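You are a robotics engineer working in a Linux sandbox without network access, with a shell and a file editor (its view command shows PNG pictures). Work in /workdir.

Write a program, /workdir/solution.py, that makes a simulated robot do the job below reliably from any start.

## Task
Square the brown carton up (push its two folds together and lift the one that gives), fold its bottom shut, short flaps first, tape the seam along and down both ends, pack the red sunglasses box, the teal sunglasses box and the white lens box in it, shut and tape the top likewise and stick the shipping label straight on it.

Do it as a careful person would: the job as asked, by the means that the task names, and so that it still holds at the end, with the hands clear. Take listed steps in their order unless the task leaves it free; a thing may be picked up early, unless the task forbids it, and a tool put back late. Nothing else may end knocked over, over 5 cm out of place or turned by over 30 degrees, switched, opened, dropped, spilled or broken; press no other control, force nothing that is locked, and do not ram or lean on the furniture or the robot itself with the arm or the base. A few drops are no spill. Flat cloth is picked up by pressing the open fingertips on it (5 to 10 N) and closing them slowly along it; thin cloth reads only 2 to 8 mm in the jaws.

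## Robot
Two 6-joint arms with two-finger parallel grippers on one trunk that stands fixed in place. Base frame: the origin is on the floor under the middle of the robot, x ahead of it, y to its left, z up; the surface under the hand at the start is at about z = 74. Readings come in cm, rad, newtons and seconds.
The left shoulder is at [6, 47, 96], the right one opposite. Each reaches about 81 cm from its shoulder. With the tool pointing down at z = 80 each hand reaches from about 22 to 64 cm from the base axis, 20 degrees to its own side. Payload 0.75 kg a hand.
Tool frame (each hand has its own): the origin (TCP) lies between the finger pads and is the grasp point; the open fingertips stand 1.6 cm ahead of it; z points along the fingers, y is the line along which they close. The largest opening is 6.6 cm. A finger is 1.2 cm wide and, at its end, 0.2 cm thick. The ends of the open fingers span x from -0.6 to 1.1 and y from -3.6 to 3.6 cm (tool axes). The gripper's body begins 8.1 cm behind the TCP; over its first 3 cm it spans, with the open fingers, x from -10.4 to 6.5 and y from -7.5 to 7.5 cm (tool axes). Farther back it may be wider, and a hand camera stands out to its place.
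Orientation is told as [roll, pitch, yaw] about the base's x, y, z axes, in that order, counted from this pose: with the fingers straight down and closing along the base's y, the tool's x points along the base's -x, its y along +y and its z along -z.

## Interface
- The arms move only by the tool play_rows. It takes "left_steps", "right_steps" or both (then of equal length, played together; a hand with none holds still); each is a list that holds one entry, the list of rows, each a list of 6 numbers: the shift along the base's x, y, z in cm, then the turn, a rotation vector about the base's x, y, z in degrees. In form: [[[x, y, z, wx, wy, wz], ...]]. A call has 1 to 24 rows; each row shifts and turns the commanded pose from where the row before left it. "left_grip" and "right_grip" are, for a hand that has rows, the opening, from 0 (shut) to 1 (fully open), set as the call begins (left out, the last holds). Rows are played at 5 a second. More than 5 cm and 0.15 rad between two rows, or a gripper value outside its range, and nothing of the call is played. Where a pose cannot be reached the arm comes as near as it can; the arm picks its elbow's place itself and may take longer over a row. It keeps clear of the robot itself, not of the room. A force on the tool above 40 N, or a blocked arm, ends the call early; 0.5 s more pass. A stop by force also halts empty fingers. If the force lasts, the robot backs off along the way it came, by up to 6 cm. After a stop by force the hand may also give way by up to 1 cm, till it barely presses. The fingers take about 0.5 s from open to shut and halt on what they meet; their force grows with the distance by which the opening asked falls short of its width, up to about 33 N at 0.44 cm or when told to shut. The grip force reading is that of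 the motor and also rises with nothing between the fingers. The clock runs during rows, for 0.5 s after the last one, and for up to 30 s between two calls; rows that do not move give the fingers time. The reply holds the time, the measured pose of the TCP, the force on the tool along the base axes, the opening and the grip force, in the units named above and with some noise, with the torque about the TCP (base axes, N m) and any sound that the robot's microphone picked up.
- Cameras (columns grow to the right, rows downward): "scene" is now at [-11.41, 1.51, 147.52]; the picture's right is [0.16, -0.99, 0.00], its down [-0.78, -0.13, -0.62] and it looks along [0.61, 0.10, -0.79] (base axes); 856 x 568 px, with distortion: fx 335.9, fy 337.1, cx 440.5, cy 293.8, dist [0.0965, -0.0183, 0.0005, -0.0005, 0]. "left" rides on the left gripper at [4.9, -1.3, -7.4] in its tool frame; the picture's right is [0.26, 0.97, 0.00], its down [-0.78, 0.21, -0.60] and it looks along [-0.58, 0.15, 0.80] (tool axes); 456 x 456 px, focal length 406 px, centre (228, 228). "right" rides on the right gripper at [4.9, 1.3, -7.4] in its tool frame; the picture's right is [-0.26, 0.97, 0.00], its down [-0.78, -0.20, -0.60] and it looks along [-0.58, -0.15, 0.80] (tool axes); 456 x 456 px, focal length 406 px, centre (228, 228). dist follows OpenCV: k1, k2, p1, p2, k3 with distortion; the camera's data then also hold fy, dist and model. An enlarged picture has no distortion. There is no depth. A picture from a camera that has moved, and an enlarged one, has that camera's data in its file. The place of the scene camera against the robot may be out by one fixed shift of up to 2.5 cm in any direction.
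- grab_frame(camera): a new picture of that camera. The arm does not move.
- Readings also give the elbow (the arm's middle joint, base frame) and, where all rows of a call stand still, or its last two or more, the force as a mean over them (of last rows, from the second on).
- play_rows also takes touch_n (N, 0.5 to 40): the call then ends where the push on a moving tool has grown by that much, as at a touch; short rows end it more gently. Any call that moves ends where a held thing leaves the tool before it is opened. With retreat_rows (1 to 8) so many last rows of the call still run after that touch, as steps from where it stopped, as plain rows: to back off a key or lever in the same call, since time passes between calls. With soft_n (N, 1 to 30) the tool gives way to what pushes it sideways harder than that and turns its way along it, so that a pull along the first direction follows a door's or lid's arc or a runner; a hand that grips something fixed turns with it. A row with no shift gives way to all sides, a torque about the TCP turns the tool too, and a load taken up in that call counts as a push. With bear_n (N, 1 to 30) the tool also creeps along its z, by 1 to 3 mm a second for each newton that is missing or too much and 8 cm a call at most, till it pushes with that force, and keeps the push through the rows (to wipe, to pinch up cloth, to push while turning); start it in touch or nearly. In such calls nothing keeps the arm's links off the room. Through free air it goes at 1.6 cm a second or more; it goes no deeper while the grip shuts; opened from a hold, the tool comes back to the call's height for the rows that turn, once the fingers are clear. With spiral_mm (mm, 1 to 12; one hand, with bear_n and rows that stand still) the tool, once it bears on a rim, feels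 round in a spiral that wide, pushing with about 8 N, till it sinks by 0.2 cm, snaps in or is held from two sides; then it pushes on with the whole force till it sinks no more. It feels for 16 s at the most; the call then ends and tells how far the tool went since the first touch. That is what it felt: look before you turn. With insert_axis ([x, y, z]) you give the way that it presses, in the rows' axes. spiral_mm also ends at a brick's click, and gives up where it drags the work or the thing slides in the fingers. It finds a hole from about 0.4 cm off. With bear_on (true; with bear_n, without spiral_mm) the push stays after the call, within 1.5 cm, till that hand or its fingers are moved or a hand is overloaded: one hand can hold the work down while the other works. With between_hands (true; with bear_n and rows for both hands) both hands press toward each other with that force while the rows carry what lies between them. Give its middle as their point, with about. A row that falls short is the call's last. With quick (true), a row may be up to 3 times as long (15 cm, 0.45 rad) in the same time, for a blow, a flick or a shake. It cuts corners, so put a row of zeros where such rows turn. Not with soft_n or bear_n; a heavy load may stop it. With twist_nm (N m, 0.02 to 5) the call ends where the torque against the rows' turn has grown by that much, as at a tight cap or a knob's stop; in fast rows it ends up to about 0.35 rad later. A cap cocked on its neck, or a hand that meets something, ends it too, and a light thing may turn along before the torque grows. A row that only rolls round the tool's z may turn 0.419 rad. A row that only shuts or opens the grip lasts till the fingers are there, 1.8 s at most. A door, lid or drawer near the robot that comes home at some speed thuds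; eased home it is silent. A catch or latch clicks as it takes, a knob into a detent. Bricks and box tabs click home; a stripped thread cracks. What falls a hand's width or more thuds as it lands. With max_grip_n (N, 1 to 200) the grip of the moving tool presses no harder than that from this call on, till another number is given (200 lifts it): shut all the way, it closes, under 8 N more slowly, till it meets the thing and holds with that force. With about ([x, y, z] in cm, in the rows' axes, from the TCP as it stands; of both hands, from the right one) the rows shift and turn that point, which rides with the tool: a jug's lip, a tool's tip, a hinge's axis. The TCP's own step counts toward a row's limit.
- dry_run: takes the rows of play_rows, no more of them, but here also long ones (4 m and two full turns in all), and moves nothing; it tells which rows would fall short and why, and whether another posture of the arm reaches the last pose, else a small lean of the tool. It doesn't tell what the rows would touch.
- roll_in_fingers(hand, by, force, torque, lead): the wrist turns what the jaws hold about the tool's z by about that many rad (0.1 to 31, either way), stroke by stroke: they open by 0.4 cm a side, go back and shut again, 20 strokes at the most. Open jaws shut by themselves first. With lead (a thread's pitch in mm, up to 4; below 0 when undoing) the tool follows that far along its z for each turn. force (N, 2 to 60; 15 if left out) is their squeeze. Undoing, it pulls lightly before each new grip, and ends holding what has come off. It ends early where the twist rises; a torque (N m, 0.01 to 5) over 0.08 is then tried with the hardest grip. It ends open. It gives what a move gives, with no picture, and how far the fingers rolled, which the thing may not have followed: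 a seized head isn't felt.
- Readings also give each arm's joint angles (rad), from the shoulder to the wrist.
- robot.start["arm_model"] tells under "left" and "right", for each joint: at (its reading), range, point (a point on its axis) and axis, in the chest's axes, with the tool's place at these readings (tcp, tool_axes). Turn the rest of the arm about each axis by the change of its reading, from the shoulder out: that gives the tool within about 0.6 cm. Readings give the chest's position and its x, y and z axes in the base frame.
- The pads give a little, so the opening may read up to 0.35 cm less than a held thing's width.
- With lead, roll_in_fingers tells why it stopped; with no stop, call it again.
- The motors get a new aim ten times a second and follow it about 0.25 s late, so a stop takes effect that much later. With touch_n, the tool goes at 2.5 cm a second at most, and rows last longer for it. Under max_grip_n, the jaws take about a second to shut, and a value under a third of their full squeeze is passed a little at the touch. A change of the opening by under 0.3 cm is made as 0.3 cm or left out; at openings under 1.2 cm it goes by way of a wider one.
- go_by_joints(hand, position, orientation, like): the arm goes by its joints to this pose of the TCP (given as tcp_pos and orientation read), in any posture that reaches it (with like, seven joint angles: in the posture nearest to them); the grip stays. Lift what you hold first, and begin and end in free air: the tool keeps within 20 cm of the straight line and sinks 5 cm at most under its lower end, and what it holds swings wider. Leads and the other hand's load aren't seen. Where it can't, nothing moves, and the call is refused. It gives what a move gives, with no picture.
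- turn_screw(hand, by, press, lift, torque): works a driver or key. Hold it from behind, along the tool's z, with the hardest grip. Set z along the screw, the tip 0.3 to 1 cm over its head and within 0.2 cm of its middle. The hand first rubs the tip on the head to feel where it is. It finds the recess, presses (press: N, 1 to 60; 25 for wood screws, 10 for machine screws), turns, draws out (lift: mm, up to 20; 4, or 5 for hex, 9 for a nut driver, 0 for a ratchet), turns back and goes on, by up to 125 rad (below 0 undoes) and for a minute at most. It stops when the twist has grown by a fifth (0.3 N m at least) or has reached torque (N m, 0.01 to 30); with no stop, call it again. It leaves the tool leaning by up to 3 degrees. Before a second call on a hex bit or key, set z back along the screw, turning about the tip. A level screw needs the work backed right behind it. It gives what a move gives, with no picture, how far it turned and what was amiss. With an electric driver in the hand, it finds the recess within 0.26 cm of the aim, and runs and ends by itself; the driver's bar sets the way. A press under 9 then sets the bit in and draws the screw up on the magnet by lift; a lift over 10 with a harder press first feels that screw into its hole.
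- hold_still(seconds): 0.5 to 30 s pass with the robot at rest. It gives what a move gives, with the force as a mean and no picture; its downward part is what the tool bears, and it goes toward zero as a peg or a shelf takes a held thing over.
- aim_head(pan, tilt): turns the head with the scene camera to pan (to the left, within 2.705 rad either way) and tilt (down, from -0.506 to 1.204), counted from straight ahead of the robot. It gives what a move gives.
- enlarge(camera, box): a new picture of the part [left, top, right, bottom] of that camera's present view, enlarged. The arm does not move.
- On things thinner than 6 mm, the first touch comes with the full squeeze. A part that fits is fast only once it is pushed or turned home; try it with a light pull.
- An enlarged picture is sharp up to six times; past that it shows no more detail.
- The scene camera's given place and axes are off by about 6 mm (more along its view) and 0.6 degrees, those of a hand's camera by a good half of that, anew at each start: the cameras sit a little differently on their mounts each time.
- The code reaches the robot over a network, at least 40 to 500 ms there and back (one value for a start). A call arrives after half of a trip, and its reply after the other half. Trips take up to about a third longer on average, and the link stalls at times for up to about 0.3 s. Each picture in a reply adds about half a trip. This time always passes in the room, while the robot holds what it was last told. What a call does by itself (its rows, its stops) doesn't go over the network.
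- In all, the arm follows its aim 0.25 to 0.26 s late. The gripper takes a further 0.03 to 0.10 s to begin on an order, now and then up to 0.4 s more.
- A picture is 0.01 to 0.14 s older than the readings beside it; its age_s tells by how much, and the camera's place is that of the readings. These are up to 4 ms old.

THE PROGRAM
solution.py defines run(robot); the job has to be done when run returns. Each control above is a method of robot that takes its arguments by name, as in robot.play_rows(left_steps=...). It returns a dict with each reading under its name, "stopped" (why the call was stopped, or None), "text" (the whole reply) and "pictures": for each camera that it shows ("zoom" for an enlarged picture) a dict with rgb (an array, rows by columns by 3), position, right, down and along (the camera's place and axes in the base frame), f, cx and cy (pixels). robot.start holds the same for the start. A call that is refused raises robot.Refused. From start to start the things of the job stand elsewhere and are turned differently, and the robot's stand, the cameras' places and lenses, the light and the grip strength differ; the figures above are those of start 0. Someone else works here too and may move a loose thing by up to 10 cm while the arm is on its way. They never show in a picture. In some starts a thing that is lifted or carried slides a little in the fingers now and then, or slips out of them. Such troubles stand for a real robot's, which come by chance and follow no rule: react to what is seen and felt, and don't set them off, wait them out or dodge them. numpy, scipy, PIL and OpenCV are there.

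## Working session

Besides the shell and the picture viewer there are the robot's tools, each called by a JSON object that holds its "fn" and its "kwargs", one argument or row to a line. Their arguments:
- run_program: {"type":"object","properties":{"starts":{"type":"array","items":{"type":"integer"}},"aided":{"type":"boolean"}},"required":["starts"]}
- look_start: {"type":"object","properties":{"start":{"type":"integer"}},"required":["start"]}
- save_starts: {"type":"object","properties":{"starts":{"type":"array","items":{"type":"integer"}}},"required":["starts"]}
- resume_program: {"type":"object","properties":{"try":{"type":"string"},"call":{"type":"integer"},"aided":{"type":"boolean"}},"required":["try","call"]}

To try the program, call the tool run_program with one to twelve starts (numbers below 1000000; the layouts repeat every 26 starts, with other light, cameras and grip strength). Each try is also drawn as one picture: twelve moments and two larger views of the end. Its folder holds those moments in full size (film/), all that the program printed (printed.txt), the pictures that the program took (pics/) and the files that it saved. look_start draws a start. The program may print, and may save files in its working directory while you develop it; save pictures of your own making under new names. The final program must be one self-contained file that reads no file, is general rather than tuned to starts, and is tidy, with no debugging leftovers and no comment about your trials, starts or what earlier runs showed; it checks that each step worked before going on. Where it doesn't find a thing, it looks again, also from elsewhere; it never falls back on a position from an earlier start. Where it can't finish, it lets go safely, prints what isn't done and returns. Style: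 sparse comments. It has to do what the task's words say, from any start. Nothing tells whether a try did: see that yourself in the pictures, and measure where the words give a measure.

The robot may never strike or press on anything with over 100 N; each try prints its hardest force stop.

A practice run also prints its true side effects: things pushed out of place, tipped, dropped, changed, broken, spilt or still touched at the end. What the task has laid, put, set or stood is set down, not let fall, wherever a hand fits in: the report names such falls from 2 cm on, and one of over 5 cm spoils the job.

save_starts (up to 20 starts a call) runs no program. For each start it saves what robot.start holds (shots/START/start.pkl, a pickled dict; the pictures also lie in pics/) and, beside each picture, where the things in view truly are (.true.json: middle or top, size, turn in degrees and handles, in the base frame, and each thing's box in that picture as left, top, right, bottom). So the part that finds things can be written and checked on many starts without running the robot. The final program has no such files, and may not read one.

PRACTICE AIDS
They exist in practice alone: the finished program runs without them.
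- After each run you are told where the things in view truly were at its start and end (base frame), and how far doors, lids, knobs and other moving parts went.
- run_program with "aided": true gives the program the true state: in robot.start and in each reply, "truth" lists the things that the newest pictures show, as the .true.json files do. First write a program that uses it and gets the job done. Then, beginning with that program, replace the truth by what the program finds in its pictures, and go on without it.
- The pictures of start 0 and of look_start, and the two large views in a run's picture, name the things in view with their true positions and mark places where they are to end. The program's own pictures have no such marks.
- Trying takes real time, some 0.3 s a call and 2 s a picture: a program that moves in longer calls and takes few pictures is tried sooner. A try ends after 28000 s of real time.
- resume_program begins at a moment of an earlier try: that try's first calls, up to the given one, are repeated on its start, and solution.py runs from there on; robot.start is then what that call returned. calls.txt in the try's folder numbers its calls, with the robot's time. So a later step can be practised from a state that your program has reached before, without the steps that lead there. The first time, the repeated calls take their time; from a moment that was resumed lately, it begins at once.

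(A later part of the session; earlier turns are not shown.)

```bash
cd /workdir && cat src/80_run.py && cat dev/main.py && cat final.py && cat dev/lab.py && cat dev/log.py
```

```text
    # ------------------------------------------------------------ the steps: each looks, does what is missing and tells when all is done

    def showings(self, side, view):
        """Varied poses in which the shut fingertips stand out against the table, in an order that is quick to go through."""
        dice, found = np.random.default_rng(0), []
        blocks = self.around() + [block((50, 0, TABLE), np.eye(3), (70, 200, 19))]
        dark = ndimage.maximum_filter(blur(view.colour("black"), 1), int(7 * view.pixels_per_cm(vec(40, 0, TABLE))))
        for _ in range(4000):
            p = dice.uniform((24, -60, 86), (50, 25, 102))
            ray, z = unit(p - view.origin), leaning(dice.uniform(-180, 180), dice.uniform(10, 90))[:, 2]
            behind = view.on_plane(view.project(p), TABLE)
            if abs(z @ ray) > cos(45) or view.at(dark, p) > 0.7 or behind[0] > self.near + 46 or not 4 < self.edge - behind[1] < 116:
                continue
            for pose in (tip(p, tool(z, k * np.cross(z, ray))) for k in (1, -1)):
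                balls, q = arm_balls(side, *pose)[6:], postures(side, *pose)[0][0]
                d = balls[:, :3] - p
                hiding = (d @ ray < 0) & (np.linalg.norm(np.cross(d, ray), axis=1) < balls[:, 3] + 2.5)
                if not hiding.any() and margin(side, [pose], q)[0] > 20 and merit(side, [pose], blocks, floor=1.5) > 1.5:
                    found.append((q[3], pose))
                    break
            if len(found) == 14:
                break
        return [pose for _, pose in sorted(found, key=lambda f: f[0])], blocks

    def calibrate(self):
        rig = self.rig
        rig.state = rig.robot.aim_head(pan=0.0, tilt=0.9)
        self.rest()
        self.near, self.edge = self.eye.table()
        view = self.eye.scene()
        for side in SIDES:
            poses, blocks = self.showings(side, view)
            for pose in poses:
                try:
                    rig.travel(side, [pose], blocks, 0)
                except NoWay:
                    continue
                self.eye.fingertips(side)
            self.rest(side)
        if min(sum(s[0] == side for s in self.eye.sightings) for side in SIDES) < 5:
            raise Trouble("the fingertips aren't to be seen")
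        self.eye.calibrate()
        self.near, self.edge = self.eye.table()
        self.packing_place = next(self.packing_places())
        return True

    def feel_table(self, side, about):
        """Touches a free place on the table, which tells how far along the camera's view the fingertips truly are."""
        rig, things, options = self.rig, self.around(), []
        for x, y in product(np.arange(max(self.near + 5, 26), 56, 3), np.arange(self.edge - 5, self.edge - 116, -3)):
            p = vec(x, y, TABLE)
            room = min(distance(p + EZ, b) for b in things)
            for roll in (0, 90, 180, 270) if room > 3.5 else ():
                R = leaning(azimuth(p - SHOULDER[side]), 10, roll)
                options.append((norm(level(p - about, 0)) / 15 + max(0, 6 - room) / 2, [tip(p + 10 * EZ, R), tip(p, R)]))
        path = self.plan(side, options, things)
        self.enter(side, path, 0)
        rig.move({side: shifted(path[1], 3.5 * EZ)}, speed=8)
        p = rig.touch(side, -6.5 * EZ)
        note("table", side, p)
        if p is not None and abs(p[2] - TABLE) < 2.5:
            self.eye.calibrate(side)
        rig.nudge(side, 8 * EZ)
        self.rest(side)

    def look(self):
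        self.rest()
        mishaps = [Carton.lying(PLACE, -90, 90 if self.taped else 20, self.taped > 0), self.station(ON_BOTTOM if self.taped else ON_FLAPS)]
        self.carton = self.eye.carton(self.carton or Carton.lying(PLACE, -90, 2), self.seen + mishaps[:1 + len(self.seen)])
        self.seen = [self.carton]
        return self.carton

    def off(self, goal):
        K = self.carton
        return norm(level(K.middle - goal.middle, 0)) + abs(wrap(K.yaw - goal.yaw, 180)) / 4

    def toward(self, goal, share):
        K = self.carton
        return Carton(K.middle + share * (goal.middle - K.middle), heading(K.yaw + share * wrap(goal.yaw - K.yaw, 180)))

    def move_tube(self, goal):
        self.done.append("square")
        first_of(self.square, [(self.toward(goal, share),) for share in (1, 0.88, 0.7, 0.4, 0)])

    def prepare(self):
        self.look()
        self.find_gun()
        self.find_label()
        self.find_boxes()
        if "feel" not in self.done:
            self.done.append("feel")
            self.feel_table("left", np.mean([self.items[name].centre for name in BOXES], axis=0))
            return self.feel_table("right", self.items["gun"].at(-10, 6, 0))
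        elsewhere, goal = self.flat_spot()
        if self.make_room(goal):
            return False
        if not elsewhere or self.done.count("drag") > 3:
            return True
        self.done.append("drag")
        self.shift_flat(goal)

    def stand(self):
        K = self.look()
        if K.up[2] > 0.5:
            return True
        if K.corner < 65:
            self.open_up()
            self.carton = K = self.eye.carton(self.carton)
        if K.corner >= 26 - 5 * min(3, self.done.count("open")):
            self.stand_up([Carton(vec(max(38, self.near + 13), y, ON_FLAPS), heading(yaw), corner=45) for y, yaw in ((-5, -62), (-7, -50), (-2, -76), (-5, -76))])

    def shut(self):
        K = self.look()
        goal, cramped, self.cramped = self.station(K.middle[2]), self.cramped, False
        short, long = ([K.flaps[kind, k] for k in (-1, 1)] for kind in ("short", "long"))
        if K.lies:
            self.turn_over() if self.taped else self.stand()
        elif max(short) < 20 and (abs(K.corner - 90) > 4 or self.off(goal) > 3.5 - 2 * cramped and self.done.count("square") < 4):
            self.move_tube(goal)
        elif self.off(goal) > 7 - 5 * cramped:
            self.shift(goal)
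        elif min(short) < 22:
            self.fold()
        elif min(short) < 66 and max(long) < 25 and self.done.count("tuck") < 2:
            self.tuck(134 if K.middle[2] == ON_FLAPS else 127)
        elif min(long) < 25 and "press" not in self.done:
            self.bend_long([k for k in (-1, 1) if K.flaps["long", k] < 25], max(long) < 25)
        elif self.done.count("press") < 1 + (min(long) < 42):
            self.press_long()
        else:
            return True

    def tape(self):
        K = self.look()
        stroke, cramped, self.cramped = Stroke(self.eye, K), self.cramped, False
        (top, ends), goal, strokes = self.tape_seen(stroke), self.station(K.middle[2]), self.done.count("stroke")
        if top.all() and (ends.all() or ends[:, :2].all() and strokes >= 2 or strokes >= 5):
            if not ends[:, :2].all():
                self.undone.append("tape down both ends")
            self.taped += 1
            return True
        if self.done[-1:] == ["stroke"] and top.sum() > 6:
            self.bare += ~ends.all(axis=1)
            self.done.append("check")
        if K.sealed and top.sum() < 4:
            K.flaps = dict(zip(FLAPS, (86.0, 86.0, 55.0, 55.0)))
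            return False
        if self.off(goal) > 2 and (cramped or K.middle[0] < self.near + 9.5 or roomiest("right", stroke.path())[0] < 10):
            return self.shift(goal)
        self.rest()
        self.find_gun()
        try:
            self.take_gun()
        except NoPlan:
            return self.fetch_gun()
        self.lay_tape(stroke)
        self.done.append("stroke")
        self.return_gun()

    def tidy(self):
        self.look()
        try:
            return not self.gun_astray() or self.done.count("fetch") > 3 or self.fetch_gun()
        except NoPlan:
            self.undone.append("put the tape gun back")
            return True

    def turn_over(self):
        """Upside down the carton has the same outline as upright: the tape tells them apart."""
        K, P, W = self.look(), self.packing_place, self.station(ON_BOTTOM)
        if K.lies:
            return self.stand_up([Carton(P.middle + t * (W.middle - P.middle), heading(P.yaw + t * wrap(W.yaw - P.yaw, 180))) for t in (0, 0.3, 0.6, 1)])
        inverted = Carton(level(K.middle, ON_FLAPS), K.a, EZ, K.corner, dict.fromkeys(FLAPS, 90.0))
        self.carton = inverted if self.eye.taped_over(inverted) else K if K.based else Carton(level(K.middle, ON_BOTTOM), K.a)
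        self.seen = [self.carton]
        if self.carton.based:
            return True
        try:
            first_of(self.tip_over, [(vec(max(40, self.near + 11) + x, y, 0), yaw) for x, y, yaw in ((0, -15, -45), (0, -15, -54), (-2, -16, K.yaw))])
        except NoPlan:
            self.shift(self.station(ON_FLAPS))

    def fill(self):
        K = self.look()
        if set(BOXES) - set(self.items):
            self.packed |= self.eye.inside(self.peek("left", K.middle, far=28), K) - set(self.items)
            self.rest()
        missing = [name for name in BOXES if name not in self.packed]
        if not missing:
            return True
        if self.off(self.packing_place) > 3 and self.done[-2:] != ["square"] * 2:
            return self.move_tube(self.packing_place)
        try:
            self.find_boxes(missing)
        except Trouble:
            hidden = self.lowered - self.packed - set(self.items)
            if not hidden:
                raise
            self.packed |= hidden
            return False
        self.done.append("pack")
        try:
            self.pack(missing[0], LANES[missing[0]])
        except NoPlan:
            try:
                self.park(missing[0], self.work_zones())
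            except NoPlan:
                if not self.give_way(missing[0], missing):
                    raise
                self.move_tube(self.packing_place)

    def stick(self):
        K = self.look()
        label = self.eye.label_on(K)
        if label:
            self.rub_label(label)
            if abs(wrap(label.yaw - K.yaw, 90)) > 8:
                self.undone.append("stick the label on straight")
            return True
        held = self.label_hold is not None and self.label_in_hand()
        if not held:
            self.rest()
            self.find_label()
            try:
                self.take_label()
            except NoPlan:
                return self.shift(Carton(K.middle - 4 * EY, K.a))
            held = self.label_in_hand()
        if not held:
            raise Trouble("the label isn't in the hand")
        self.lay_label(*held)

    def let_go(self):
        """Puts back what the hands hold and takes them away."""
        rig = self.rig
        for side in SIDES:
            with suppress(Trouble, rig.robot.Refused):
                if len(rig.load[side]) and 1 < rig.gap(side) < OPEN - 0.5:
                    rig.nudge(side, 8 * EZ, speed=5)
                    self.put_back(side)
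            if rig.load[side] is not LABEL_BALLS:
                with suppress(Trouble):
                    rig.grip(side, max(3.0, min(OPEN, rig.gap(side) + 2)))
                rig.load[side] = NO_LOAD
        self.rest()

    def put_back(self, side):
        if self.source[side] is None:
            return self.return_gun()
        self.enter(side, [shifted(self.source[side], 7 * EZ), self.source[side]])
        self.set_down(side, self.source[side])
        self.rig.nudge(side, 8 * EZ)

    def persist(self, step, rounds):
        troubles = 0
        for _ in range(rounds):
            try:
                mark(self, step.__name__)
                if step():
                    return self.done.clear()
            except (Trouble, self.rig.robot.Refused) as trouble:
                print("%s: %s" % (step.__name__, trouble))
                note("TROUBLE", self.rig.robot.n, trouble)
                troubles, self.cramped = troubles + 1, isinstance(trouble, NoWay)
                if troubles > 6:
                    raise
                with suppress(Trouble):
                    self.let_go()
        raise Trouble("it doesn't come right")

    def steps(self):
        return [("find the hands in the camera's view", self.calibrate, 2), ("make room for the work", self.prepare, 16), ("square the carton up", self.stand, 8),
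                ("fold the bottom shut", self.shut, 14), ("tape the bottom", self.tape, 14), ("put the tape gun back", self.tidy, 8),
                ("turn the carton over", self.turn_over, 10), ("pack the boxes", self.fill, 14),
                ("fold the top shut", self.shut, 14), ("tape the top", self.tape, 14), ("put the tape gun back", self.tidy, 8),
                ("stick the label on", self.stick, 6)]

    def work(self):
        """Does the steps in their order, and gives what isn't done."""
        steps = self.steps()
        for i, (what, step, rounds) in enumerate(steps):
            try:
                self.persist(step, rounds)
            except (Trouble, self.rig.robot.Refused) as trouble:
                self.undone += ["%s (%s)" % (what, trouble)] + [later[0] for later in steps[i + 1:]]
                break
        with suppress(Trouble, self.rig.robot.Refused):
            self.let_go()
        return self.undone


def run(robot):
    undone = Job(robot).work()
    print("Not done: " + "; ".join(undone) if undone else "The carton is packed, taped and labelled.")
"""Builds the final solution.py: src without the logging lines."""
import ast, glob, re
s = "".join(open(f).read() for f in sorted(glob.glob('/workdir/src/[0-9]*.py'))) + open('/workdir/dev/main.py').read()
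L = [l for l in s.split('\n') if not re.match(r'\s*(note|mark|self\.eye\.show|self\.show)\(', l)]
s = '\n'.join(L)
ast.parse(s)
assert not re.search(r'\b(note|mark|show)\(', s)
open('/workdir/solution.py', 'w').write(s)
print(len(L), 'lines')


def run(robot):
    global resting_gun
    j = Job(Logged(robot)); rig = j.rig
    j.persist(j.calibrate, 2); j.look(); j.find_gun(); j.find_label(); j.find_boxes()
    j.feel_table("left", np.mean([j.items[name].centre for name in BOXES], axis=0)); j.feel_table("right", j.items["gun"].at(-10, 6, 0))
    flat = j.carton

    def tell(tag, got=None):
        j.eye.scene()
        t = TRUTH.get("shipping label", {})
        yaw = azimuth(rig.pose("left")[1] @ j.label_hold[0])
        note(tag, rig.robot.n, "got", got and (got[1].round(1), round(azimuth(rig.pose("left")[1] @ got[0][0]), 1)), "hand yaw", round(yaw, 1), "gap", rig.gap("left"),
             "| truth rel", ((vec(*t["centre"]) - rig.tip("left")) @ turn(EZ, yaw)).round(1), t["yaw"], t["tilt"], t["foot_top_z"])

    try:
        j.carton = j.station(ON_BOTTOM); j.carton.flaps = dict.fromkeys(FLAPS, 90.0)
        j.take_label()
        got = j.label_in_hand(); tell("HELD", got)
        rig.grip("left", 3); rig.wait(2); j.rest(); 
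        got = j.label_in_hand(); tell("AGAIN", got)
        if got:
            W = j.carton
            goal = Item(vec(*flat.middle[:2], TABLE + 0.7) - vec(6, 0, 0), j.label_place().yaw, LABEL)
            j.carton = flat; j.keep_track = lambda: None; j.label_place = lambda: goal; moved, j.eye.carton_moved = j.eye.carton_moved, lambda *a: None
            j.lay_label(*got); j.rest(); j.eye.zoom(goal.centre, 14)
            t = TRUTH["shipping label"]; note("LAID", rig.robot.n, goal.centre, goal.yaw, "| truth", t["centre"], t["yaw"], t["tilt"], t["foot_top_z"])
    except (Trouble, robot.Refused) as e:
        note("TROUBLE label", rig.robot.n, e); j.let_go()
    j.carton = flat; j.rest()

    def truth(tag):
        t = TRUTH.get("red tape gun", {}); g = j.items.get("gun")
        note(tag, rig.robot.n, g and (g.centre.round(1), round(g.yaw), g.roll, g.rise), "| truth", t.get("centre"), t.get("yaw"), t.get("tilt"))

    j.find_gun(); home = j.items["gun"]; j.gun_place = home, None; real = resting_gun
    for trial in range(2):
        try:
            j.find_gun()
            resting_gun = lambda c, yaw: real(c, yaw, 180)
            j.flip_gun(Item(home.centre + vec(3, 0, 0), home.yaw + 40 * trial, (1, 1, 1)))
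        except (Trouble, robot.Refused) as e:
            note("TROUBLE make", e); j.let_go()
        finally:
            resting_gun = real
        for _ in range(5):
            try:
                j.rest(); astray = j.gun_astray(); truth("SEEN")
                if not astray: break
                j.fetch_gun()
            except (Trouble, robot.Refused) as e:
                note("TROUBLE", rig.robot.n, e); j.let_go()
                if isinstance(e, NoWay) or "seen" in str(e): return
        else:
            return


np.set_printoptions(suppress=True, precision=2, linewidth=200, legacy="1.25")
TRUTH, NOTES = {}, open("notes.txt", "w")


def note(*a):
    print("  ", *a, file=NOTES, flush=True)


class Logged:
    """Writes every call to log.txt."""
    def __init__(self, robot):
        self.r, self.start, self.Refused, self.n, self.f, self.rig = robot, robot.start, robot.Refused, 0, open("log.txt", "w"), None

    def __getattr__(self, name):
        def call(**kw):
            s = getattr(self.r, name)(**kw)
            self.n += 1
            if "truth" in s:
                TRUTH.update({t["name"].replace("brown carton ", ""): dict(t, n=self.n) for t in s["truth"]})
            line = "%d %s %s" % (self.n, name[:5], {k: (round(v, 2) if isinstance(v, float) else v) for k, v in kw.items() if "steps" not in k and k not in ("position", "orientation", "like", "box")} or "")
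            for side in SIDES:
                if side + "_steps" in kw or kw.get("hand") == side or name == "hold_still":
                    R = Rotation.from_euler("xyz", s[side + "_orientation"]).as_matrix() @ DOWN
                    d = np.sum(kw.get(side + "_steps", [[[0] * 6]])[0], 0)
                    line += " %s d%s tip%s F%s g%.1f" % (side[0].upper(), np.round(d[:3], 1), np.round(vec(*s[side + "_tcp_pos"]) + 1.6 * R[:, 2], 1), np.round(s[side + "_wrist_force"]), s[side + "_finger_gap"])
            self.f.write(line + (" STOP " + str(s["stopped"]) if s.get("stopped") else "") + " " + str(s.get("sound", "") or "") + "\n")
            if "out of reach" in s.get("text", ""):
                self.f.write("   TEXT " + " ".join(l for l in s["text"].splitlines() if "reach" in l)[:600] + str([np.degrees(s[k + "_joint angles"]).round() for k in SIDES]) + "\n")
            self.f.flush()
            return s
        return call


def mark(j, tag):
    """A point to resume from."""
    import pickle
    if not isinstance(j.rig.robot, Logged):
        return
    def flat(o):
        return ("obj", type(o).__name__, {k: v for k, v in o.__dict__.items() if k != "rgb"}) if isinstance(o, (Item, Carton, View)) else {k: flat(v) for k, v in o.items()} if isinstance(o, dict) else type(o)(map(flat, o)) if type(o) in (tuple, list) else o
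    n = j.rig.robot.n + globals().get("BASE", 0)
    keep = {"job": flat({k: v for k, v in j.__dict__.items() if k not in ("rig", "eye")}), "order": j.rig.order, "offsets": j.rig.offsets, "lost": j.rig.lost, "load": j.rig.load, "n": n,
            "eye": flat({k: v for k, v in j.eye.__dict__.items() if k in ("correction", "near", "edge", "sightings", "touches")})}
    if keep["eye"].get("frame"): keep["eye"]["frame"] = dict(keep["eye"]["frame"], rgb=np.zeros((568, 856, 3), np.uint8)[:0])
    pickle.dump(keep, open("mark_%d.pkl" % n, "wb"))
    note("MARK", tag, n, "t=%.0f" % j.rig.state["clock"])
    j.rig.robot.f.write("MARK %s\n" % tag)


def resumed(robot):
    import pickle, base64
    global BASE
    def back(o):
        if isinstance(o, tuple) and len(o) == 3 and isinstance(o[0], str) and o[0] == "obj":
            x = object.__new__(globals()[o[1]]); x.__dict__.update(o[2]); return x
        return {k: back(v) for k, v in o.items()} if isinstance(o, dict) else type(o)(map(back, o)) if type(o) in (tuple, list) else o
    keep = pickle.loads(base64.b64decode(STATE))
    j = Job(Logged(robot))
    j.__dict__.update(back(keep["job"])); j.eye.__dict__.update(back(keep["eye"]))
    j.eye.scene()
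    j.rig.order, j.rig.offsets, j.rig.lost, BASE = keep["order"], keep["offsets"], keep["lost"], keep["n"]
    j.rig.load = keep.get("load", j.rig.load)
    return j




def show(self, tag, p=None, r=24):
    if tag == "wall":
        s, was = p, p.hold
        free = s.at; s.hold = self.gun_held(was); A = s.axes.T @ self.rig.pose("right")[1] @ gun_in_hand(s.hold)[1]
        note("WALL", self.rig.robot.n, "aim", s.aim, "free", free, "true", s.at, "rise %.0f" % np.degrees(np.arctan2(-A[2, 0], -A[0, 0])), "axis", A[:, 2]); s.hold = was
        return
    t = {k.replace(" flap", "").replace("bottom", "B").replace("top", "T"): round(v["now"]) for k, v in TRUTH.items() if "now" in v and v["n"] >= self.rig.robot.n - 3}
    if any(w in tag for w in SHOW):
        self.zoom(vec(42, -10, 85) if p is None else p, r)
        note("show", tag, self.rig.robot.n)


Eye.show, SHOW, TROUBLES, LAST = show, ("inside", "hanging", "before pinch", "clasp 3"), 6, 99
_persist_look = Job.look


def look(self):
    K = _persist_look(self)
    t = TRUTH.get("brown carton", {})
    a = {k.split()[0][0] + k.split()[1][0]: round(v["now"]) for k, v in TRUTH.items() if "now" in v and v["n"] >= self.rig.robot.n - 2}
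    note("LOOK", self.rig.robot.n + globals().get("BASE", 0), "lies" if K.lies else "z%.0f" % K.middle[2], Eye.row(K).round(1), "| truth", t.get("centre"), t.get("yaw"), str(a).replace("'", "").replace(": ", ""))
    return K


Job.look = look


def run(robot):
    import time
    j = resumed(robot) if "STATE" in globals() and robot.start["clock"] > 1 else Job(Logged(robot))
    steps, persist = j.steps()[getattr(j, "stage", 0):LAST + 1], j.persist
    Job.steps = lambda self: steps
    count = iter(range(getattr(j, "stage", 0), 99))

    def staged(self, step, rounds):
        self.stage = next(count)
        return persist(step, rounds)
    Job.persist = staged
    print("UNDONE", j.work(), "cpu", round(time.process_time()))
```

```bash
cd /workdir && cat src/20_things.py | sed -n 1,250p
```

```text
# ---------------------------------------------------------------- the things

BOXES = {"red": (16, 5.4, 4.2), "teal": (16, 5.4, 4.2), "white": (7, 5, 4)}
LANES = {"red": 1, "teal": -1, "white": 0}
FLAPS = [("short", -1), ("short", 1), ("long", -1), ("long", 1)]
PLACE, SEAM = vec(38.5, -15.8, 0), 142.0
FLAT = (41.4, 27.2, 1.3)
ON_FLAPS, ON_BOTTOM = TABLE + 13.6, TABLE + 5.46


class Item:
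    """A thing that lies on the table."""

    def __init__(self, p, yaw, size):
        self.centre, self.yaw, self.size = level(p, TABLE + size[2] / 2), yaw, vec(*size)
        self.axes = turn(EZ, yaw)

    def at(self, *local):
        return self.centre + self.axes @ local

    def block(self, room=0.0):
        return block(self.centre, self.axes, self.size + vec(2 * room, 2 * room, 0))

    def blocks(self):
        return gun_blocks(self.centre, self.axes) if self.size[0] == GUN[0] else [self.block()]

    def grasps(self, skew=False):
        """Ways to take a box by its long sides: (cost, pose in its own axes). Skew ones reach farther, but hold it less exactly."""
        skews = list(product((0, -10, 10, -20, 20), (0, -12, 12))) if skew else [(0, 0)]
        return [(abs(lean) / 50 + abs(aside) / 12 + abs(twist) / 15, tip(-0.2 * EZ, turn(EZ, twist) @ turn(EX, aside) @ leaning(flip, lean)))
                for flip in (0, 180) for lean in range(-50, 51, 10) for aside, twist in skews]

    def held(self, grasp, lift=0.0):
        return self.at(*grasp[0]) + lift * EZ, self.axes @ grasp[1]

    def balls(self, grasp):
        """The box as balls in the axes of the hand that holds it."""
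        along = np.linspace(-1, 1, 5)[:, None] * EX * (self.size[0] / 2 - 2.4)
        return np.c_[(along - grasp[0]) @ grasp[1], np.full(5, 3.0)]

    def outline(self, room=0.0):
        x, y = self.size[:2] / 2 + room
        edge = [(t * x, k * y, 0) for t in np.linspace(-1, 1, 9) for k in (-1, 0, 1)]
        return self.centre + np.array(edge) @ self.axes.T


class Carton:
    """The tube of four walls: a runs along the long ones, b along the short ones and up to the flaps in work.

    It is based when the other end is taped shut."""
    LONG, WIDE, WALL, FLAP, BOARD = 12.0, 8.5, 5.1, 8.5, 0.36

    def __init__(self, middle, a, up=EZ, corner=90.0, flaps=None, based=False):
        self.middle, self.a, self.up, self.corner, self.lies = middle, a, up, corner, up[2] < 0.5
        self.based = based if self.lies else middle[2] == ON_BOTTOM
        self.b, self.yaw = turn(up, corner) @ a, azimuth(a)
        self.flaps = flaps or dict.fromkeys(FLAPS, 0.0)

    @classmethod
    def lying(cls, foot, yaw, corner, based=False):
        """On a long wall, whose middle is at foot, with open flaps toward the robot."""
        a = heading(yaw)
        return cls(level(foot, TABLE + cls.BOARD) + cls.WIDE * (cos(corner) * a + sin(corner) * EZ), a, heading(yaw - 90), corner, None, based)

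    @property
    def foot(self):
        return level(self.middle - self.WIDE * self.b, TABLE)

    @property
    def sealed(self):
        return all(angle == 90 for angle in self.flaps.values())

    @property
    def axes(self):
        return np.column_stack([self.a, np.cross(self.up, self.a), self.up])

    @property
    def top(self):
        return self.middle + (self.WALL + self.BOARD) * self.up

    def hinge(self, kind, k):
        """The middle of a flap's crease, the way into the carton from there and half the crease."""
        if kind == "short":
            centre = self.middle + k * self.LONG * self.a + (self.WALL - self.BOARD) * self.up
            return centre, k * np.cross(self.up, self.b), self.WIDE * self.b
        return self.middle + k * self.WIDE * self.b + self.WALL * self.up, -k * np.cross(self.up, self.a), self.LONG * self.a

    def on_flap(self, kind, k, angle, out, along=0.0):
        """A point on the outer face of a flap that is folded in by this angle."""
        H, u, half = self.hinge(kind, k)
        s, c = sin(angle), cos(angle)
        return H + along * unit(half) + out * (s * u + c * self.up) + self.BOARD * (s * self.up - c * u)

    def flap(self, kind, k, angle):
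        H, u, half = self.hinge(kind, k)
        d = sin(angle) * u + cos(angle) * self.up
        axes = np.column_stack([unit(half), d, np.cross(unit(half), d)])
        return block(H + d * self.FLAP / 2, axes, (2 * norm(half), self.FLAP, 0.7))

    def walls(self):
        found = []
        for flap in FLAPS:
            H, u, half = self.hinge(*flap)
            height = 2 * self.WALL + self.FLAP
            found.append(block(H - self.up * height / 2, np.column_stack([unit(half), self.up, u]), (2 * norm(half), height, 0.7)))
        return found

    def blocks(self, *without):
        return self.walls() + [self.flap(*flap, angle) for flap, angle in self.flaps.items() if flap not in without]


GUN, GUN_HANDLE = (30.7, 12.5, 5.8), (12.2, 2.3, 3.2)
GUN_PARTS = [((-9.2, -1.7, 0), (12.4, 2.4, 3.4)), ((3.8, 1.0, 0), (10.6, 10.6, 5.8)), ((10, -3.6, 0), (10.8, 5.4, 5.8))]
GUN_BALLS = np.array([(x, -1.7, 0, 1.8) for x in (-14, -10)] + [(3.8 + 2.6 * cos(t), 1 + 2.6 * sin(t), 0, 3.2) for t in range(0, 360, 60)]
                     + [(x, y, z, 1.6) for x, y in ((7, -4.5), (10.5, -3.5), (13.8, -4.6)) for z in (-1.5, 1.5)])
ROLLER, ROLLER_RADIUS = vec(14.2, -5.1, 0), 1.3

# The gun's head sinks in the fingers until its handle rests against the hand.
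GUN_GRIP, GUN_TAKEN, GUN_HELD = vec(-4.2, -1.7, -0.5), leaning(0, 37, 180), leaning(0, 49, 180)
GUN_HOLD = vec(-0.8, -0.3, -2, 0)


def gun_skin():
    """Spots on the gun: place, normal times area, and 1 for the orange tape or 0 for red."""
    spots = [(*(vec(x, -1.7, 0) + k * out + t * along), *(k * area * unit(out)), 0) for x in np.linspace(-14.7, -3.7, 10) for k, t in product((-1, 1), repeat=2)
             for out, along, area in ((1.15 * EY, 0.9 * EZ, 2.0), (1.6 * EZ, 0.65 * EY, 1.4))]
    for middle, radius, count in ((vec(3.8, 1, 0), 5.35, 24), (ROLLER, ROLLER_RADIUS, 6)):
        spots += [(*(middle + radius * heading(t) + z * EZ), *(2.2 * heading(t)), 1) for t in range(0, 360, 360 // count) for z in (-1.8, 0, 1.8)]
    for k, (radius, count, area, tape) in product((1, -1), ((4.7, 24, 1.9, 1), (3.1, 12, 2.5, 0), (1.4, 6, 2.3, 0))):
        spots += [(*(vec(3.8, 1, 2.4 * k) + radius * heading(t)), 0, 0, k * area, tape) for t in range(0, 360, 360 // count)]
    return np.array(spots)


# The ways in which the gun comes to rest: its roll about the handle, and the rise of its head.
GUN_RESTS = (0, 0), (-90, 20.6), (90, 6.9), (180, 0)
GUN_SKIN, GUN_SURE = gun_skin(), 36


def resting_gun(p, yaw, roll=0, rise=0):
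    gun = Item(p, yaw, GUN)
    gun.axes, gun.roll, gun.rise = gun.axes @ turn(EY, -rise) @ turn(EX, roll), roll, rise
    gun.centre[2] = TABLE + 0.5 * abs(cos(roll)) - (GUN_SKIN[:, :3] @ gun.axes[2]).min()
    return gun


def gun_blocks(centre, axes):
    return [block(centre + axes @ at, axes, size) for at, size in GUN_PARTS]


def gun_in_hand(holds):
    """The gun's middle and axes in the tool's. A hold gives its slip along and across the handle, its swing, and how far it pries the jaws."""
    along, across, swing, pry = np.transpose(holds)
    axes = GUN_HELD.T @ Rotation.from_rotvec(np.radians(np.stack([-0.72 * pry, swing, pry], -1))).as_matrix()
    return -np.einsum("...ij,...j->...i", axes, GUN_GRIP + np.stack([along, 0.15 + 0.02 * pry, across], -1)), axes


class Stroke:
    """Leads the gun's roller along a seam by sight: x runs along the seam from its middle, y across it and z up.

    The rise is the gun's angle to the table. On the top it stands right over its roller; at the ends it gives in the jaws like a spring."""
    END = Carton.LONG + Carton.BOARD + ROLLER_RADIUS
    FAR, TOP, NEAR, DOWN = 100, 80, 30, -5.8

    def __init__(self, eye, carton):
        self.eye, self.rig = eye, eye.rig
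        self.hold, self.aim = GUN_HOLD, vec(-self.END - 3, 0, 5, self.FAR)
        self.lay_on(carton)

    def lay_on(self, carton):
        way = carton.a * np.sign(carton.a @ heading(SEAM))
        self.origin, self.axes = carton.top, np.column_stack([way, np.cross(EZ, way), EZ])

    def place(self, x, y, z):
        return self.origin + self.axes @ (x, y, z)

    def pose(self, x, y, z, rise, pry=0.0):
        middle, axes = gun_in_hand([*self.hold[:3], pry])
        R = self.axes @ np.array([[-cos(rise), -sin(rise), 0], [0, 0, 1], [-sin(rise), cos(rise), 0]]) @ axes.T
        return self.place(x, y, z) - R @ (middle + axes @ ROLLER), R

    def path(self):
        e = self.END
        return [self.pose(*self.aim), self.pose(-e, 0, self.DOWN, self.FAR), *(self.pose(x, 0, 1, self.TOP) for x in (-e, -3, 4, e)),
                *(self.pose(e + 1, 0, z, self.NEAR) for z in (1, self.DOWN))]

    def steepest(self):
        """The greatest rise that the arm reaches at the far end; there the roller meets the wall near the end of its tape."""
        places = (-self.END - 2, 0, self.DOWN + 2), (1 - self.END, 0, 3)
        return next((r for r in range(114, self.FAR, -2) if all(postures("right", *self.pose(*p, r))[1] > 0.6 for p in places)), self.FAR)

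    @property
    def at(self):
        (p, R), (middle, axes) = self.rig.pose("right"), gun_in_hand(self.hold)
        return (p + R @ (middle + axes @ ROLLER) - self.origin) @ self.axes

    def look(self):
        before = self.at
        self.hold = self.eye.gun_held(self.hold)
        self.aim[:3] += self.at - before

    def follow(self, carton):
        before = self.at
        self.lay_on(carton)
        self.aim[0] += self.at[0] - before[0]

    def step(self, dx, dz, rise=None):
        """Shifts the roller and steers it back onto the seam."""
        x, y, z, last = self.aim
        self.aim = vec(x + dx, np.clip(y - np.clip(0.6 * self.at[1], -0.6, 0.6), -2, 2), z + dz, rise or last)
        pose = self.pose(*self.aim, self.hold[3])
        if postures("right", *pose)[1] < -1:
            raise NoWay("the seam runs out of reach")
        self.rig.move({"right": pose}, speed=3.5, turning=12)
        if rise:
            self.look()

    def go(self, x, z, rise=None):
        for gain in (1, 0.8, 0.7, 0.7):
            self.step(gain * (x - self.at[0]), gain * (z - self.at[2]), rise)
            if norm((self.at - (x, 0, z)) / (1, 1, 1.4)) < 0.6:
                return

    def along(self, x):
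        """Rolls on the top with a part of the arm's weight."""
        self.step(np.clip(x - self.at[0], -1, 4), self.at[2] + 0.5 - self.aim[2], self.TOP)
        if self.at[2] < -1.5:
            raise Trouble("the roller has left the top")

    def wall(self, way, more, *heights):
        """Leans on the end wall that lies this way until the jaws begin to give, and some more; then rolls to each height, or until it tops the wall."""
        rig, free = self.rig, self.rig.gap("right")
        for _ in range(14):
            if rig.gap("right") < free + 0.09 and abs(self.at[0]) > self.END - 1.8:
                self.step(0.5 * way, 0)
        if more:
            self.step(more * way, 0)
        x = self.at[0]
        note("press", round(more, 2), round(rig.gap("right") - free, 2), rig.state["right_gripper_force"])
        self.eye.show("wall", self)
        for z in heights:
            up = np.sign(z - self.at[2])
            for _ in range(12):
                if up * (z - self.at[2]) > 0.2 and (self.at[2] < 1.2 or rig.gap("right") > free + 0.03):
                    self.step(0.5 * (x - self.at[0]), up * np.clip(0.7 * abs(z - self.at[2]), 0.6, 1.5))


LABEL, LABEL_HEIGHT, LABEL_BITE, FEEDER = (11.4, 7.6, 0), TABLE + 7.5, 1.4, (14.4, 12, 7.6)
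LABEL_BALLS = np.array([(0, 0, 5.5, 3.8), (0, 0, 8.5, 3.8)])
```

```bash
cd /workdir && sed -n 1,200p src/50_job.py
```

```text
# ---------------------------------------------------------------- the job

REST = {"left": (vec(27, 52, 108), DOWN), "right": (vec(27, -52, 108), DOWN)}


def slope(R, way):
    """How far the shut fingers' face toward way overhangs (above 0) or slopes back, for each cm of height."""
    edges = np.array([(x, y, -1) for x in (0.16, -0.4) for y in (-0.45, 0.45)]) @ R.T
    return (edges @ way / np.maximum(edges[:, 2], 0.05)).max()


def leading(R, way):
    """The height of the shut fingertips' foremost corner over their lowest."""
    corners = np.array(list(product((-0.55, 0.55), (-0.125, 0.125), [0]))) @ R.T
    return corners[np.argmax(corners @ way), 2] - corners[:, 2].min()


def footprint(carton):
    return block(level(carton.middle, TABLE), carton.axes, (28.5, 21.5, 20))


def arc(pose_at, start, end, step=12.0):
    return [pose_at(t) for t in np.linspace(start, end, int(abs(end - start) / step) + 2)[1:]]


class Job:
    def __init__(self, robot):
        self.rig = Rig(robot)
        self.eye = Eye(self.rig)
        self.near, self.edge = 17.0, 40.0
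        self.carton, self.packing_place, self.label, self.label_hold, self.gun_place, self.taped = None, None, None, None, None, 0
        self.items, self.parked, self.lowered, self.packed, self.source = {}, set(), set(), set(), {}
        self.done, self.undone, self.cramped, self.seen, self.bare = [], [], False, [], np.zeros(2)

    # ------------------------------------------------------------ moving about

    def around(self, *without):
        """All that the arms have to keep clear of: the stand, the leaflet, the wall with its shelf, and the things."""
        found = [*STAND, block((self.near + 58.5, self.edge - 60, TABLE + 8), turn(EY, 20), (21, 66, 34))]
        found += [block((self.near + x + 20, 0, z), np.eye(3), (40, 300, h)) for x, z, h in ((62, 100, 120), (39, 150, 34))]
        for name, item in self.items.items():
            if name not in without:
                found += item.blocks()
        return found + ([] if "carton" in without or self.carton is None else self.carton.blocks())

    def plan(self, side, options, blocks, gap=0.0, others=None):
        best = choose(side, options, blocks, gap, others)
        if best is None or best[0] < 0:
            raise NoPlan("the %s arm finds no way to work there" % side)
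        note("plan", side, round(best[0], 2), best[-1] if isinstance(best[-1], tuple) else "")
        return best[1] if len(best) == 2 else best[1:]

    def station(self, height):
        """Where the carton stands to be shut and taped."""
        return Carton(vec(max(PLACE[0], self.near + 11), PLACE[1], height), heading(SEAM))

    def packing_places(self):
        """Where the left hand reaches into the carton, the best first."""
        for far, ahead, yaw in ((55.5, 0, -60), (57.5, 0, -45), (57.5, 0, -80), (55.5, 4, -60), (57.5, 4, -45), (59.5, 0, -45), (59.5, 0, -60), (59.5, 4, -45)):
            x = max(33, self.near + 11) + ahead
            yield Carton(vec(x, 47 - np.sqrt(far ** 2 - (x - 6) ** 2), ON_BOTTOM), heading(yaw))

    def enter(self, side, path, gap=None):
        self.rig.travel(side, path, self.around(), gap)

    def approach(self, paths, gap):
        """Brings the hands to the start of their paths, and makes sure that the carton is still where it was."""
        for side, path in paths.items():
            self.enter(side, path, gap)
        if self.eye.carton_moved(self.carton):
            raise Trouble("the carton has been moved")

    def expect(self, kind, angle):
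        self.carton.flaps.update({flap: max(t, angle) for flap, t in self.carton.flaps.items() if flap[0] == kind})

    def pinch(self, poses):
        """Shuts the fingers on flaps while the hands go to these poses."""
        rig = self.rig
        rig.move(poses, speed=4, gaps=dict.fromkeys(poses, 0), max_grip_n=200)
        rig.move(poses)
        note("pinch", [rig.gap(side) for side in poses])
        self.eye.show("pinched")
        if min(rig.gap(side) for side in poses) < 0.1:
            raise Trouble("the fingers have missed a flap")

    def rest(self, *sides):
        for side in sides or SIDES:
            self.enter(side, [REST[side]])

    def peek(self, side, target, toward=EZ, far=32):
        """The view of a hand's camera onto a point, from about this direction."""
        k = 1 if side == "left" else -1
        lens, sight = vec(4.9, -1.3 * k, -7.4), tool(vec(-0.58, 0.15 * k, 0.8), EY)
        options = []
        for (yaw, tilt), roll in product([(0, 0), *product(range(0, 360, 60), (0.2, 0.5))], range(0, 360, 45)):
            R = tool(-toward - tilt * heading(yaw), heading(roll))
            options.append((3 * tilt, [(target - far * R[:, 2] - R @ sight.T @ lens, R @ sight.T)]))
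        self.enter(side, self.plan(side, options, self.around(), OPEN), OPEN)
        return self.eye.hand(side)

    def views(self, side, last):
        """The scene camera's view, and then others from a hand: where things were last seen, and over its half of the table."""
        yield self.eye.scene()
        for p in [*last] + [vec(self.near + x, self.edge - y, TABLE) for x, y in product((14, 34), (14, 36) if side == "left" else (92, 70))]:
            with suppress(NoWay):
                yield self.peek(side, p, far=40)

    def find(self, side, what, finder, last=()):
        for view in self.views(side, last):
            found = finder(view)
            if found:
                return found
        raise Trouble("%s isn't to be seen" % what)

    def find_gun(self):
        """Takes the first clear sight of the gun, or else the best of the doubtful ones."""
        best, last = (GUN_SURE / 2, None), []
        for view in self.views("right", last):
            best = max(best, self.eye.gun(view, self.carton), key=lambda f: f[0])
            last[:] = [best[1].centre] if best[1] else []
            if best[0] > GUN_SURE:
                break
        if best[1] is None:
            raise Trouble("the tape gun isn't to be seen")
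        self.items["gun"] = best[1]

    def find_label(self):
        self.label = self.find("left", "the label", self.eye.label_on_feeder)
        self.items["feeder"] = Item(self.label.at(1.4, 0, 0), self.label.yaw, FEEDER)

    def find_boxes(self, names=tuple(BOXES)):
        K, missing = self.carton, set(names)
        avoid = [self.items[name].block(1.5) for name in ("gun", "feeder")] + [block(K.middle, K.axes, (24, 17, 11))] * (not K.lies)

        def finder(view):
            found = self.eye.boxes(view, sorted(missing), avoid, K)
            self.items.update(found)
            missing.difference_update(found)
            return not missing

        self.find("left", "a box", finder, (self.items[name].centre for name in BOXES if name in missing and name in self.items))

    # ------------------------------------------------------------ the boxes

    def reach_down(self, side, pose, height):
        """Lowers the open hand onto a thing; if it meets something on the way it goes back up."""
        rig = self.rig
        rig.move({side: shifted(pose, height * EZ)}, speed=6)
        rig.settle(side, pose[0] + height * EZ)
        rig.touch(side, (pose[0][2] + 0.5 - rig.pose(side)[0][2]) * EZ, 9)
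        note("reach", rig.pose(side)[0] - pose[0])
        return rig.pose(side)[0][2] < pose[0][2] + 1.1

    def take(self, name, side, grasp):
        """Takes a box and lifts it. If a finger lands on its top, the hand tries a little to either side."""
        rig, item = self.rig, self.items[name]
        self.enter(side, [item.held(grasp, lift) for lift in (7, 0)], OPEN)
        for dodge in (0, 0.6, -0.6, 1.2, -1.2):
            pose = shifted(item.held(grasp), dodge * level(item.held(grasp)[1][:, 1], 0))
            down = self.reach_down(side, pose, 4.5 if dodge else 5.5)
            if dodge == 0 and self.eye.box_moved(name, item):
                break
            if down:
                rig.grip(side, 0, max_grip_n=10)
                rig.grip(side, 0)
                note("gap", name, rig.gap(side))
                if 3.3 < rig.gap(side) < item.size[1] + 1.4:
                    rig.load[side], self.source[side] = self.items.pop(name).balls(grasp), pose
                    rig.nudge(side, 8 * EZ, speed=10)
                    return
                rig.grip(side, OPEN)
                break
            rig.nudge(side, 3 * EZ, speed=6)
        rig.nudge(side, 8 * EZ, speed=6)
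        raise Trouble("the %s box isn't where it was" % name)

    def set_down(self, side, pose):
        """Lowers what the hand holds until it is borne, and lets go."""
        rig = self.rig
        rig.move({side: shifted(pose, 1.8 * EZ)}, speed=5)
        rig.touch(side, (pose[0][2] - 1.5 - rig.pose(side)[0][2]) * EZ)
        note("set down", rig.pose(side)[0] - pose[0])
        rig.grip(side, OPEN)
        rig.load[side] = NO_LOAD

    def handy(self, name, item, room=1.2, place=None):
        """Whether the left hand could take a box from there with the carton standing ready for it."""
        blocks = self.around(name, "carton") + (place or self.packing_place).blocks()
        return any(merit("left", [item.held(grasp, 7), item.held(grasp)], blocks, OPEN, floor=room) > room
                   for grasp in (tip(-0.2 * EZ, leaning(flip, lean)) for flip in (0, 180) for lean in ((40, 30) if name == "white" else (0,))))

    def give_way(self, name, keep_clear):
        """Chooses a place for packing that suits a box which can't be moved, and tells whether there is one."""
        for room, place in product((1.2, 0.6, None), self.packing_places()):
            free = all(distance(self.items[other].outline(), footprint(place)).min() > -0.7 for other in keep_clear)
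            if free and (room is None or self.handy(name, self.items[name], room, place)):
                self.packing_place = place
                return True
```

View /workdir/tmp/m.png

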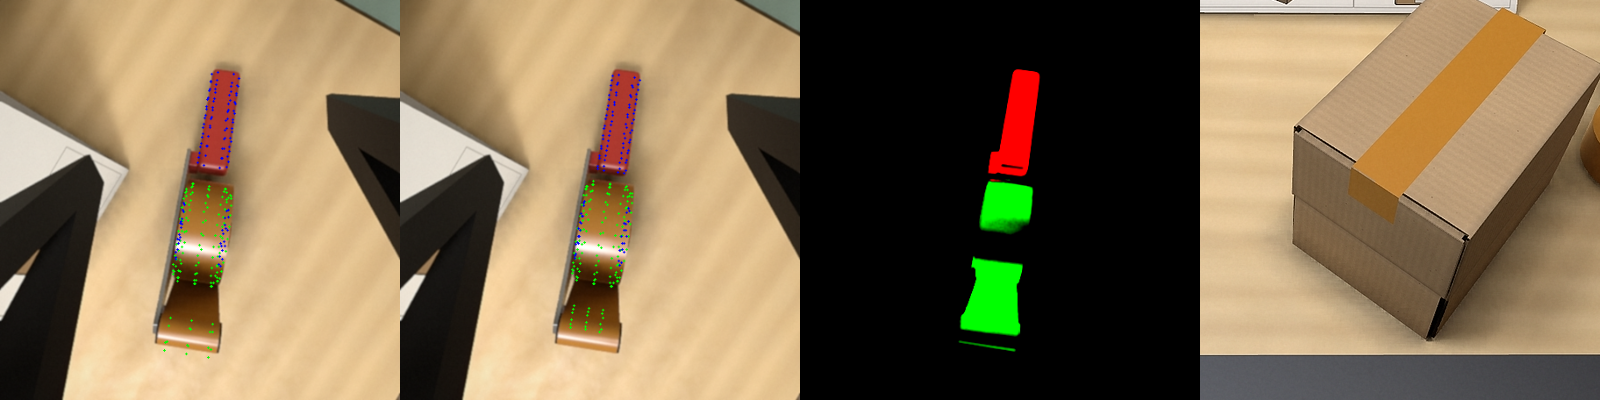

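```bash
cd /workdir && cat tmp/g10.py; cat tmp/ed.py; cat b.sh; cat nt.sh; sed -n 1,80p tmp/off.py
```

```text
exec(open('/workdir/tmp/off.py').read())
run='105_start34'; j=from_mark(run,1406)
v=shot(run,1412,j); p=v.on_plane(v.size/2,TABLE+4); m=SkinMatch(v,p,j.eye.behind(v,j.carton))
print([(round(f[0]),round(f[1],2),f[2].centre,round(f[2].yaw)) for f in [Eye.fit_gun(m,p,r) for r in GUN_RESTS]])
h=handshot(run,1416,j,'right'); w=View(h)
for p in j.eye.spots(w,w.colour('orange'),TABLE+4,7)[:2]:
    m=SkinMatch(w,p,np.zeros(w.rgb.shape[:2],bool)); fits=[Eye.fit_gun(m,p,r) for r in GUN_RESTS]
    print(p,[(round(f[0]),round(f[1],2),f[2].centre,round(f[2].yaw)) for f in fits])
ims=[]
for view,g in ((w,fits[1][2]),(w,fits[2][2])):
    im=view.rgb.astype(np.uint8).copy()
    for q,t in zip(view.project(g.centre+GUN_SKIN[:,:3]@g.axes.T),GUN_SKIN[:,6]): cv2.circle(im,(int(q[0]),int(q[1])),1,(0,255,0) if t else (0,0,255),-1)
    ims.append(im)
ims.append((np.dstack([w.colour('reddish'),w.colour('orange'),0*w.colour('red')])*255).astype(np.uint8))
ims=[cv2.resize(i,(400,400)) for i in ims]
t=[m for m in marks('105_start41','tape')]; print(t); j=from_mark('105_start41',t[2]); z=shot('105_start41',t[2]+4,j,1.0)
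ims.append(cv2.resize(z.rgb.astype(np.uint8)[150:550,200:600],(400,400)))
cv2.imwrite('/workdir/tmp/m.png',np.hstack(ims)[:,:,::-1])
import re
def sub(f,a,b,n=1):
    p='/workdir/'+(f if '/' in f else __import__('glob').glob('/workdir/src/%s*'%f)[0][9:]); s=open(p).read()
    assert s.count(a)>=1,(f,a[:60]); assert n==0 or s.count(a)==n,(f,s.count(a),a[:60])
    open(p,'w').write(s.replace(a,b))
def fn(f,name,new):
    """replace a method or function by name"""
    p='/workdir/'+(f if '/' in f else __import__('glob').glob('/workdir/src/%s*'%f)[0][9:]); L=open(p).read().split('\n')
    want=len(new.lstrip('\n'))-len(new.lstrip('\n').lstrip(' ')) if new.strip() else 4
    i=[k for k,l in enumerate(L) if re.match(r' {%d}def %s\('%(want,name),l)]; assert len(i)==1,(name,i); i=i[0]
    j=i+1
    while j<len(L) and (not L[j].strip() or len(L[j])-len(L[j].lstrip())>want): j+=1
    k=j
    while not L[k-1].strip(): k-=1
    L[i:(k if new.strip() else j)]=new.strip('\n').split('\n') if new.strip() else []
    open(p,'w').write('\n'.join(L))
#!/bin/bash
# b.sh [-r run mark] files...
cd /workdir
if [ "$1" = "-r" ]; then f=$(ls -d runs/$2*|tail -1)/mark_$3.pkl; shift 3; fi
cat src/[0-9]*.py $@ > solution.py
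if [ -n "$f" ]; then echo "STATE = '$(base64 -w0 $f)'" >> solution.py; python3 -c "import pickle;print('resume','$f'.split('/')[1],pickle.load(open('$f','rb'))['n'])"; fi
python3 -m py_compile solution.py
#!/bin/bash
# nt.sh run [from-call]
cd /workdir; for d in $(ls -d runs/$1 2>/dev/null || ls -d runs/$1*); do echo "== $d"; awk -v n=${2:-0} '/MARK/{on=($3>=n)} on||n==0' $d/notes.txt | grep -v -E "^ *(held|plan|pinch|gun|sheet|box |calibrated|\[|show|moved|carton [0-9]|wide|reach|set down)" | sed 's/  */ /g; s/\[ /[/g; s/\. / /g; s/\.\]/]/g; s/ \]/]/g' | cut -c1-${W:-170} | awk '/MARK/{m=$3; next} {print (m?"@" m:"") $0; m=""}'; done
import sys, glob, pickle, json, time, types
exec("".join(open(f).read() for f in sorted(glob.glob('/workdir/src/[1-8]*.py'))))
np.set_printoptions(suppress=True,precision=1,linewidth=200,legacy="1.25")
sys.path.insert(0,'/workdir/tmp'); from fake import Fake
N=[]
def note(*a): N.append(a)
def mark(*a): pass
class Planned(Exception): pass
Eye.show=lambda *a,**k:None
def job(near=22,edge=40,k=1):
    j=Job(Fake(types.SimpleNamespace(**globals()),k)); j.near,j.edge=near,edge
    def stop(*a,**k): raise Planned()
    j.approach=stop; return j
def room(f,*a):
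    N.clear()
    try: f(*a)
    except Planned: pass
    except NoWay: return N[-1][1] if N and N[-1][0]=='pair' else -9
    return N[-1][1] if N[-1][0]=='pair' else N[-1][2]
def back(o):
    if isinstance(o, tuple) and len(o) == 3 and isinstance(o[0], str) and o[0] == "obj":
        x = object.__new__(globals()[o[1]]); x.__dict__.update(o[2]); return x
    return {k: back(v) for k, v in o.items()} if isinstance(o, dict) else type(o)(map(back, o)) if type(o) in (tuple, list) else o
def from_mark(run,n):
    keep=pickle.load(open((glob.glob('/workdir/runs/%s/mark_%d.pkl'%(run,n)) or glob.glob('/workdir/runs/%s*/mark_%d.pkl'%(run,n)))[0],'rb')); j=job(); j.__dict__.update(back(keep['job'])); j.eye.__dict__.update(back(keep['eye'])); return j
def put(j,side,q):
    f=j.rig.robot; f.put(side,*reached(side,vec(*q)),vec(*q)); j.rig.state=f.st; j.rig.order[side]=j.rig.reading(side)
def shot(run,call,j,scale=0.5):
    import os,re
    d=sorted(glob.glob('/workdir/runs/%s'%run) or glob.glob('/workdir/runs/%s*'%run))[-1]
    z=sorted(glob.glob(d+'/pics/*zoom.png'),key=lambda f:int(os.path.basename(f).split('_')[0]))
    calls=[int(l.split()[0]) for l in open(d+'/log.txt') if re.match(r'\d+ enlar',l)]
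    m=dict(zip(calls[::-1],z[::-1])); f=m[min(c for c in m if c>=call)]
    p=json.load(open(f[:-4]+'.json')); p['rgb']=cv2.imread(f)[:,:,::-1].copy(); return View(p,j.eye.correction,scale)
def draw(view,panels,col=(0,255,0)):
    im=view.rgb.astype(np.uint8).copy()
    for m,u,v in panels: cv2.polylines(im,[view.project(np.array([m+u+v,m+u-v,m-u-v,m-u+v])).round().astype(np.int32)],True,col,1)
    return im
def handshot(run,call,j,hand='left'):
    import os,re
    d=sorted(glob.glob('/workdir/runs/%s'%run) or glob.glob('/workdir/runs/%s*'%run))[-1]
    z=sorted(glob.glob(d+'/pics/*%s.png'%hand),key=lambda f:int(os.path.basename(f).split('_')[0]))
    calls=[int(l.split()[0]) for l in open(d+'/log.txt') if re.match(r"\d+ grab_ \{'camera': '%s"%hand,l)]
    m=dict(zip(calls[::-1],z[::-1])); f=m[min(c for c in m if c>=call)]
    p=json.load(open(f[:-4]+'.json')); p['rgb']=cv2.imread(f)[:,:,::-1].copy(); return p
def marks(run,tag):
    return [int(l.split()[2]) for l in open(glob.glob('/workdir/runs/%s'%run)[0]+'/notes.txt') if l.split()[:2]==['MARK',tag]]
```

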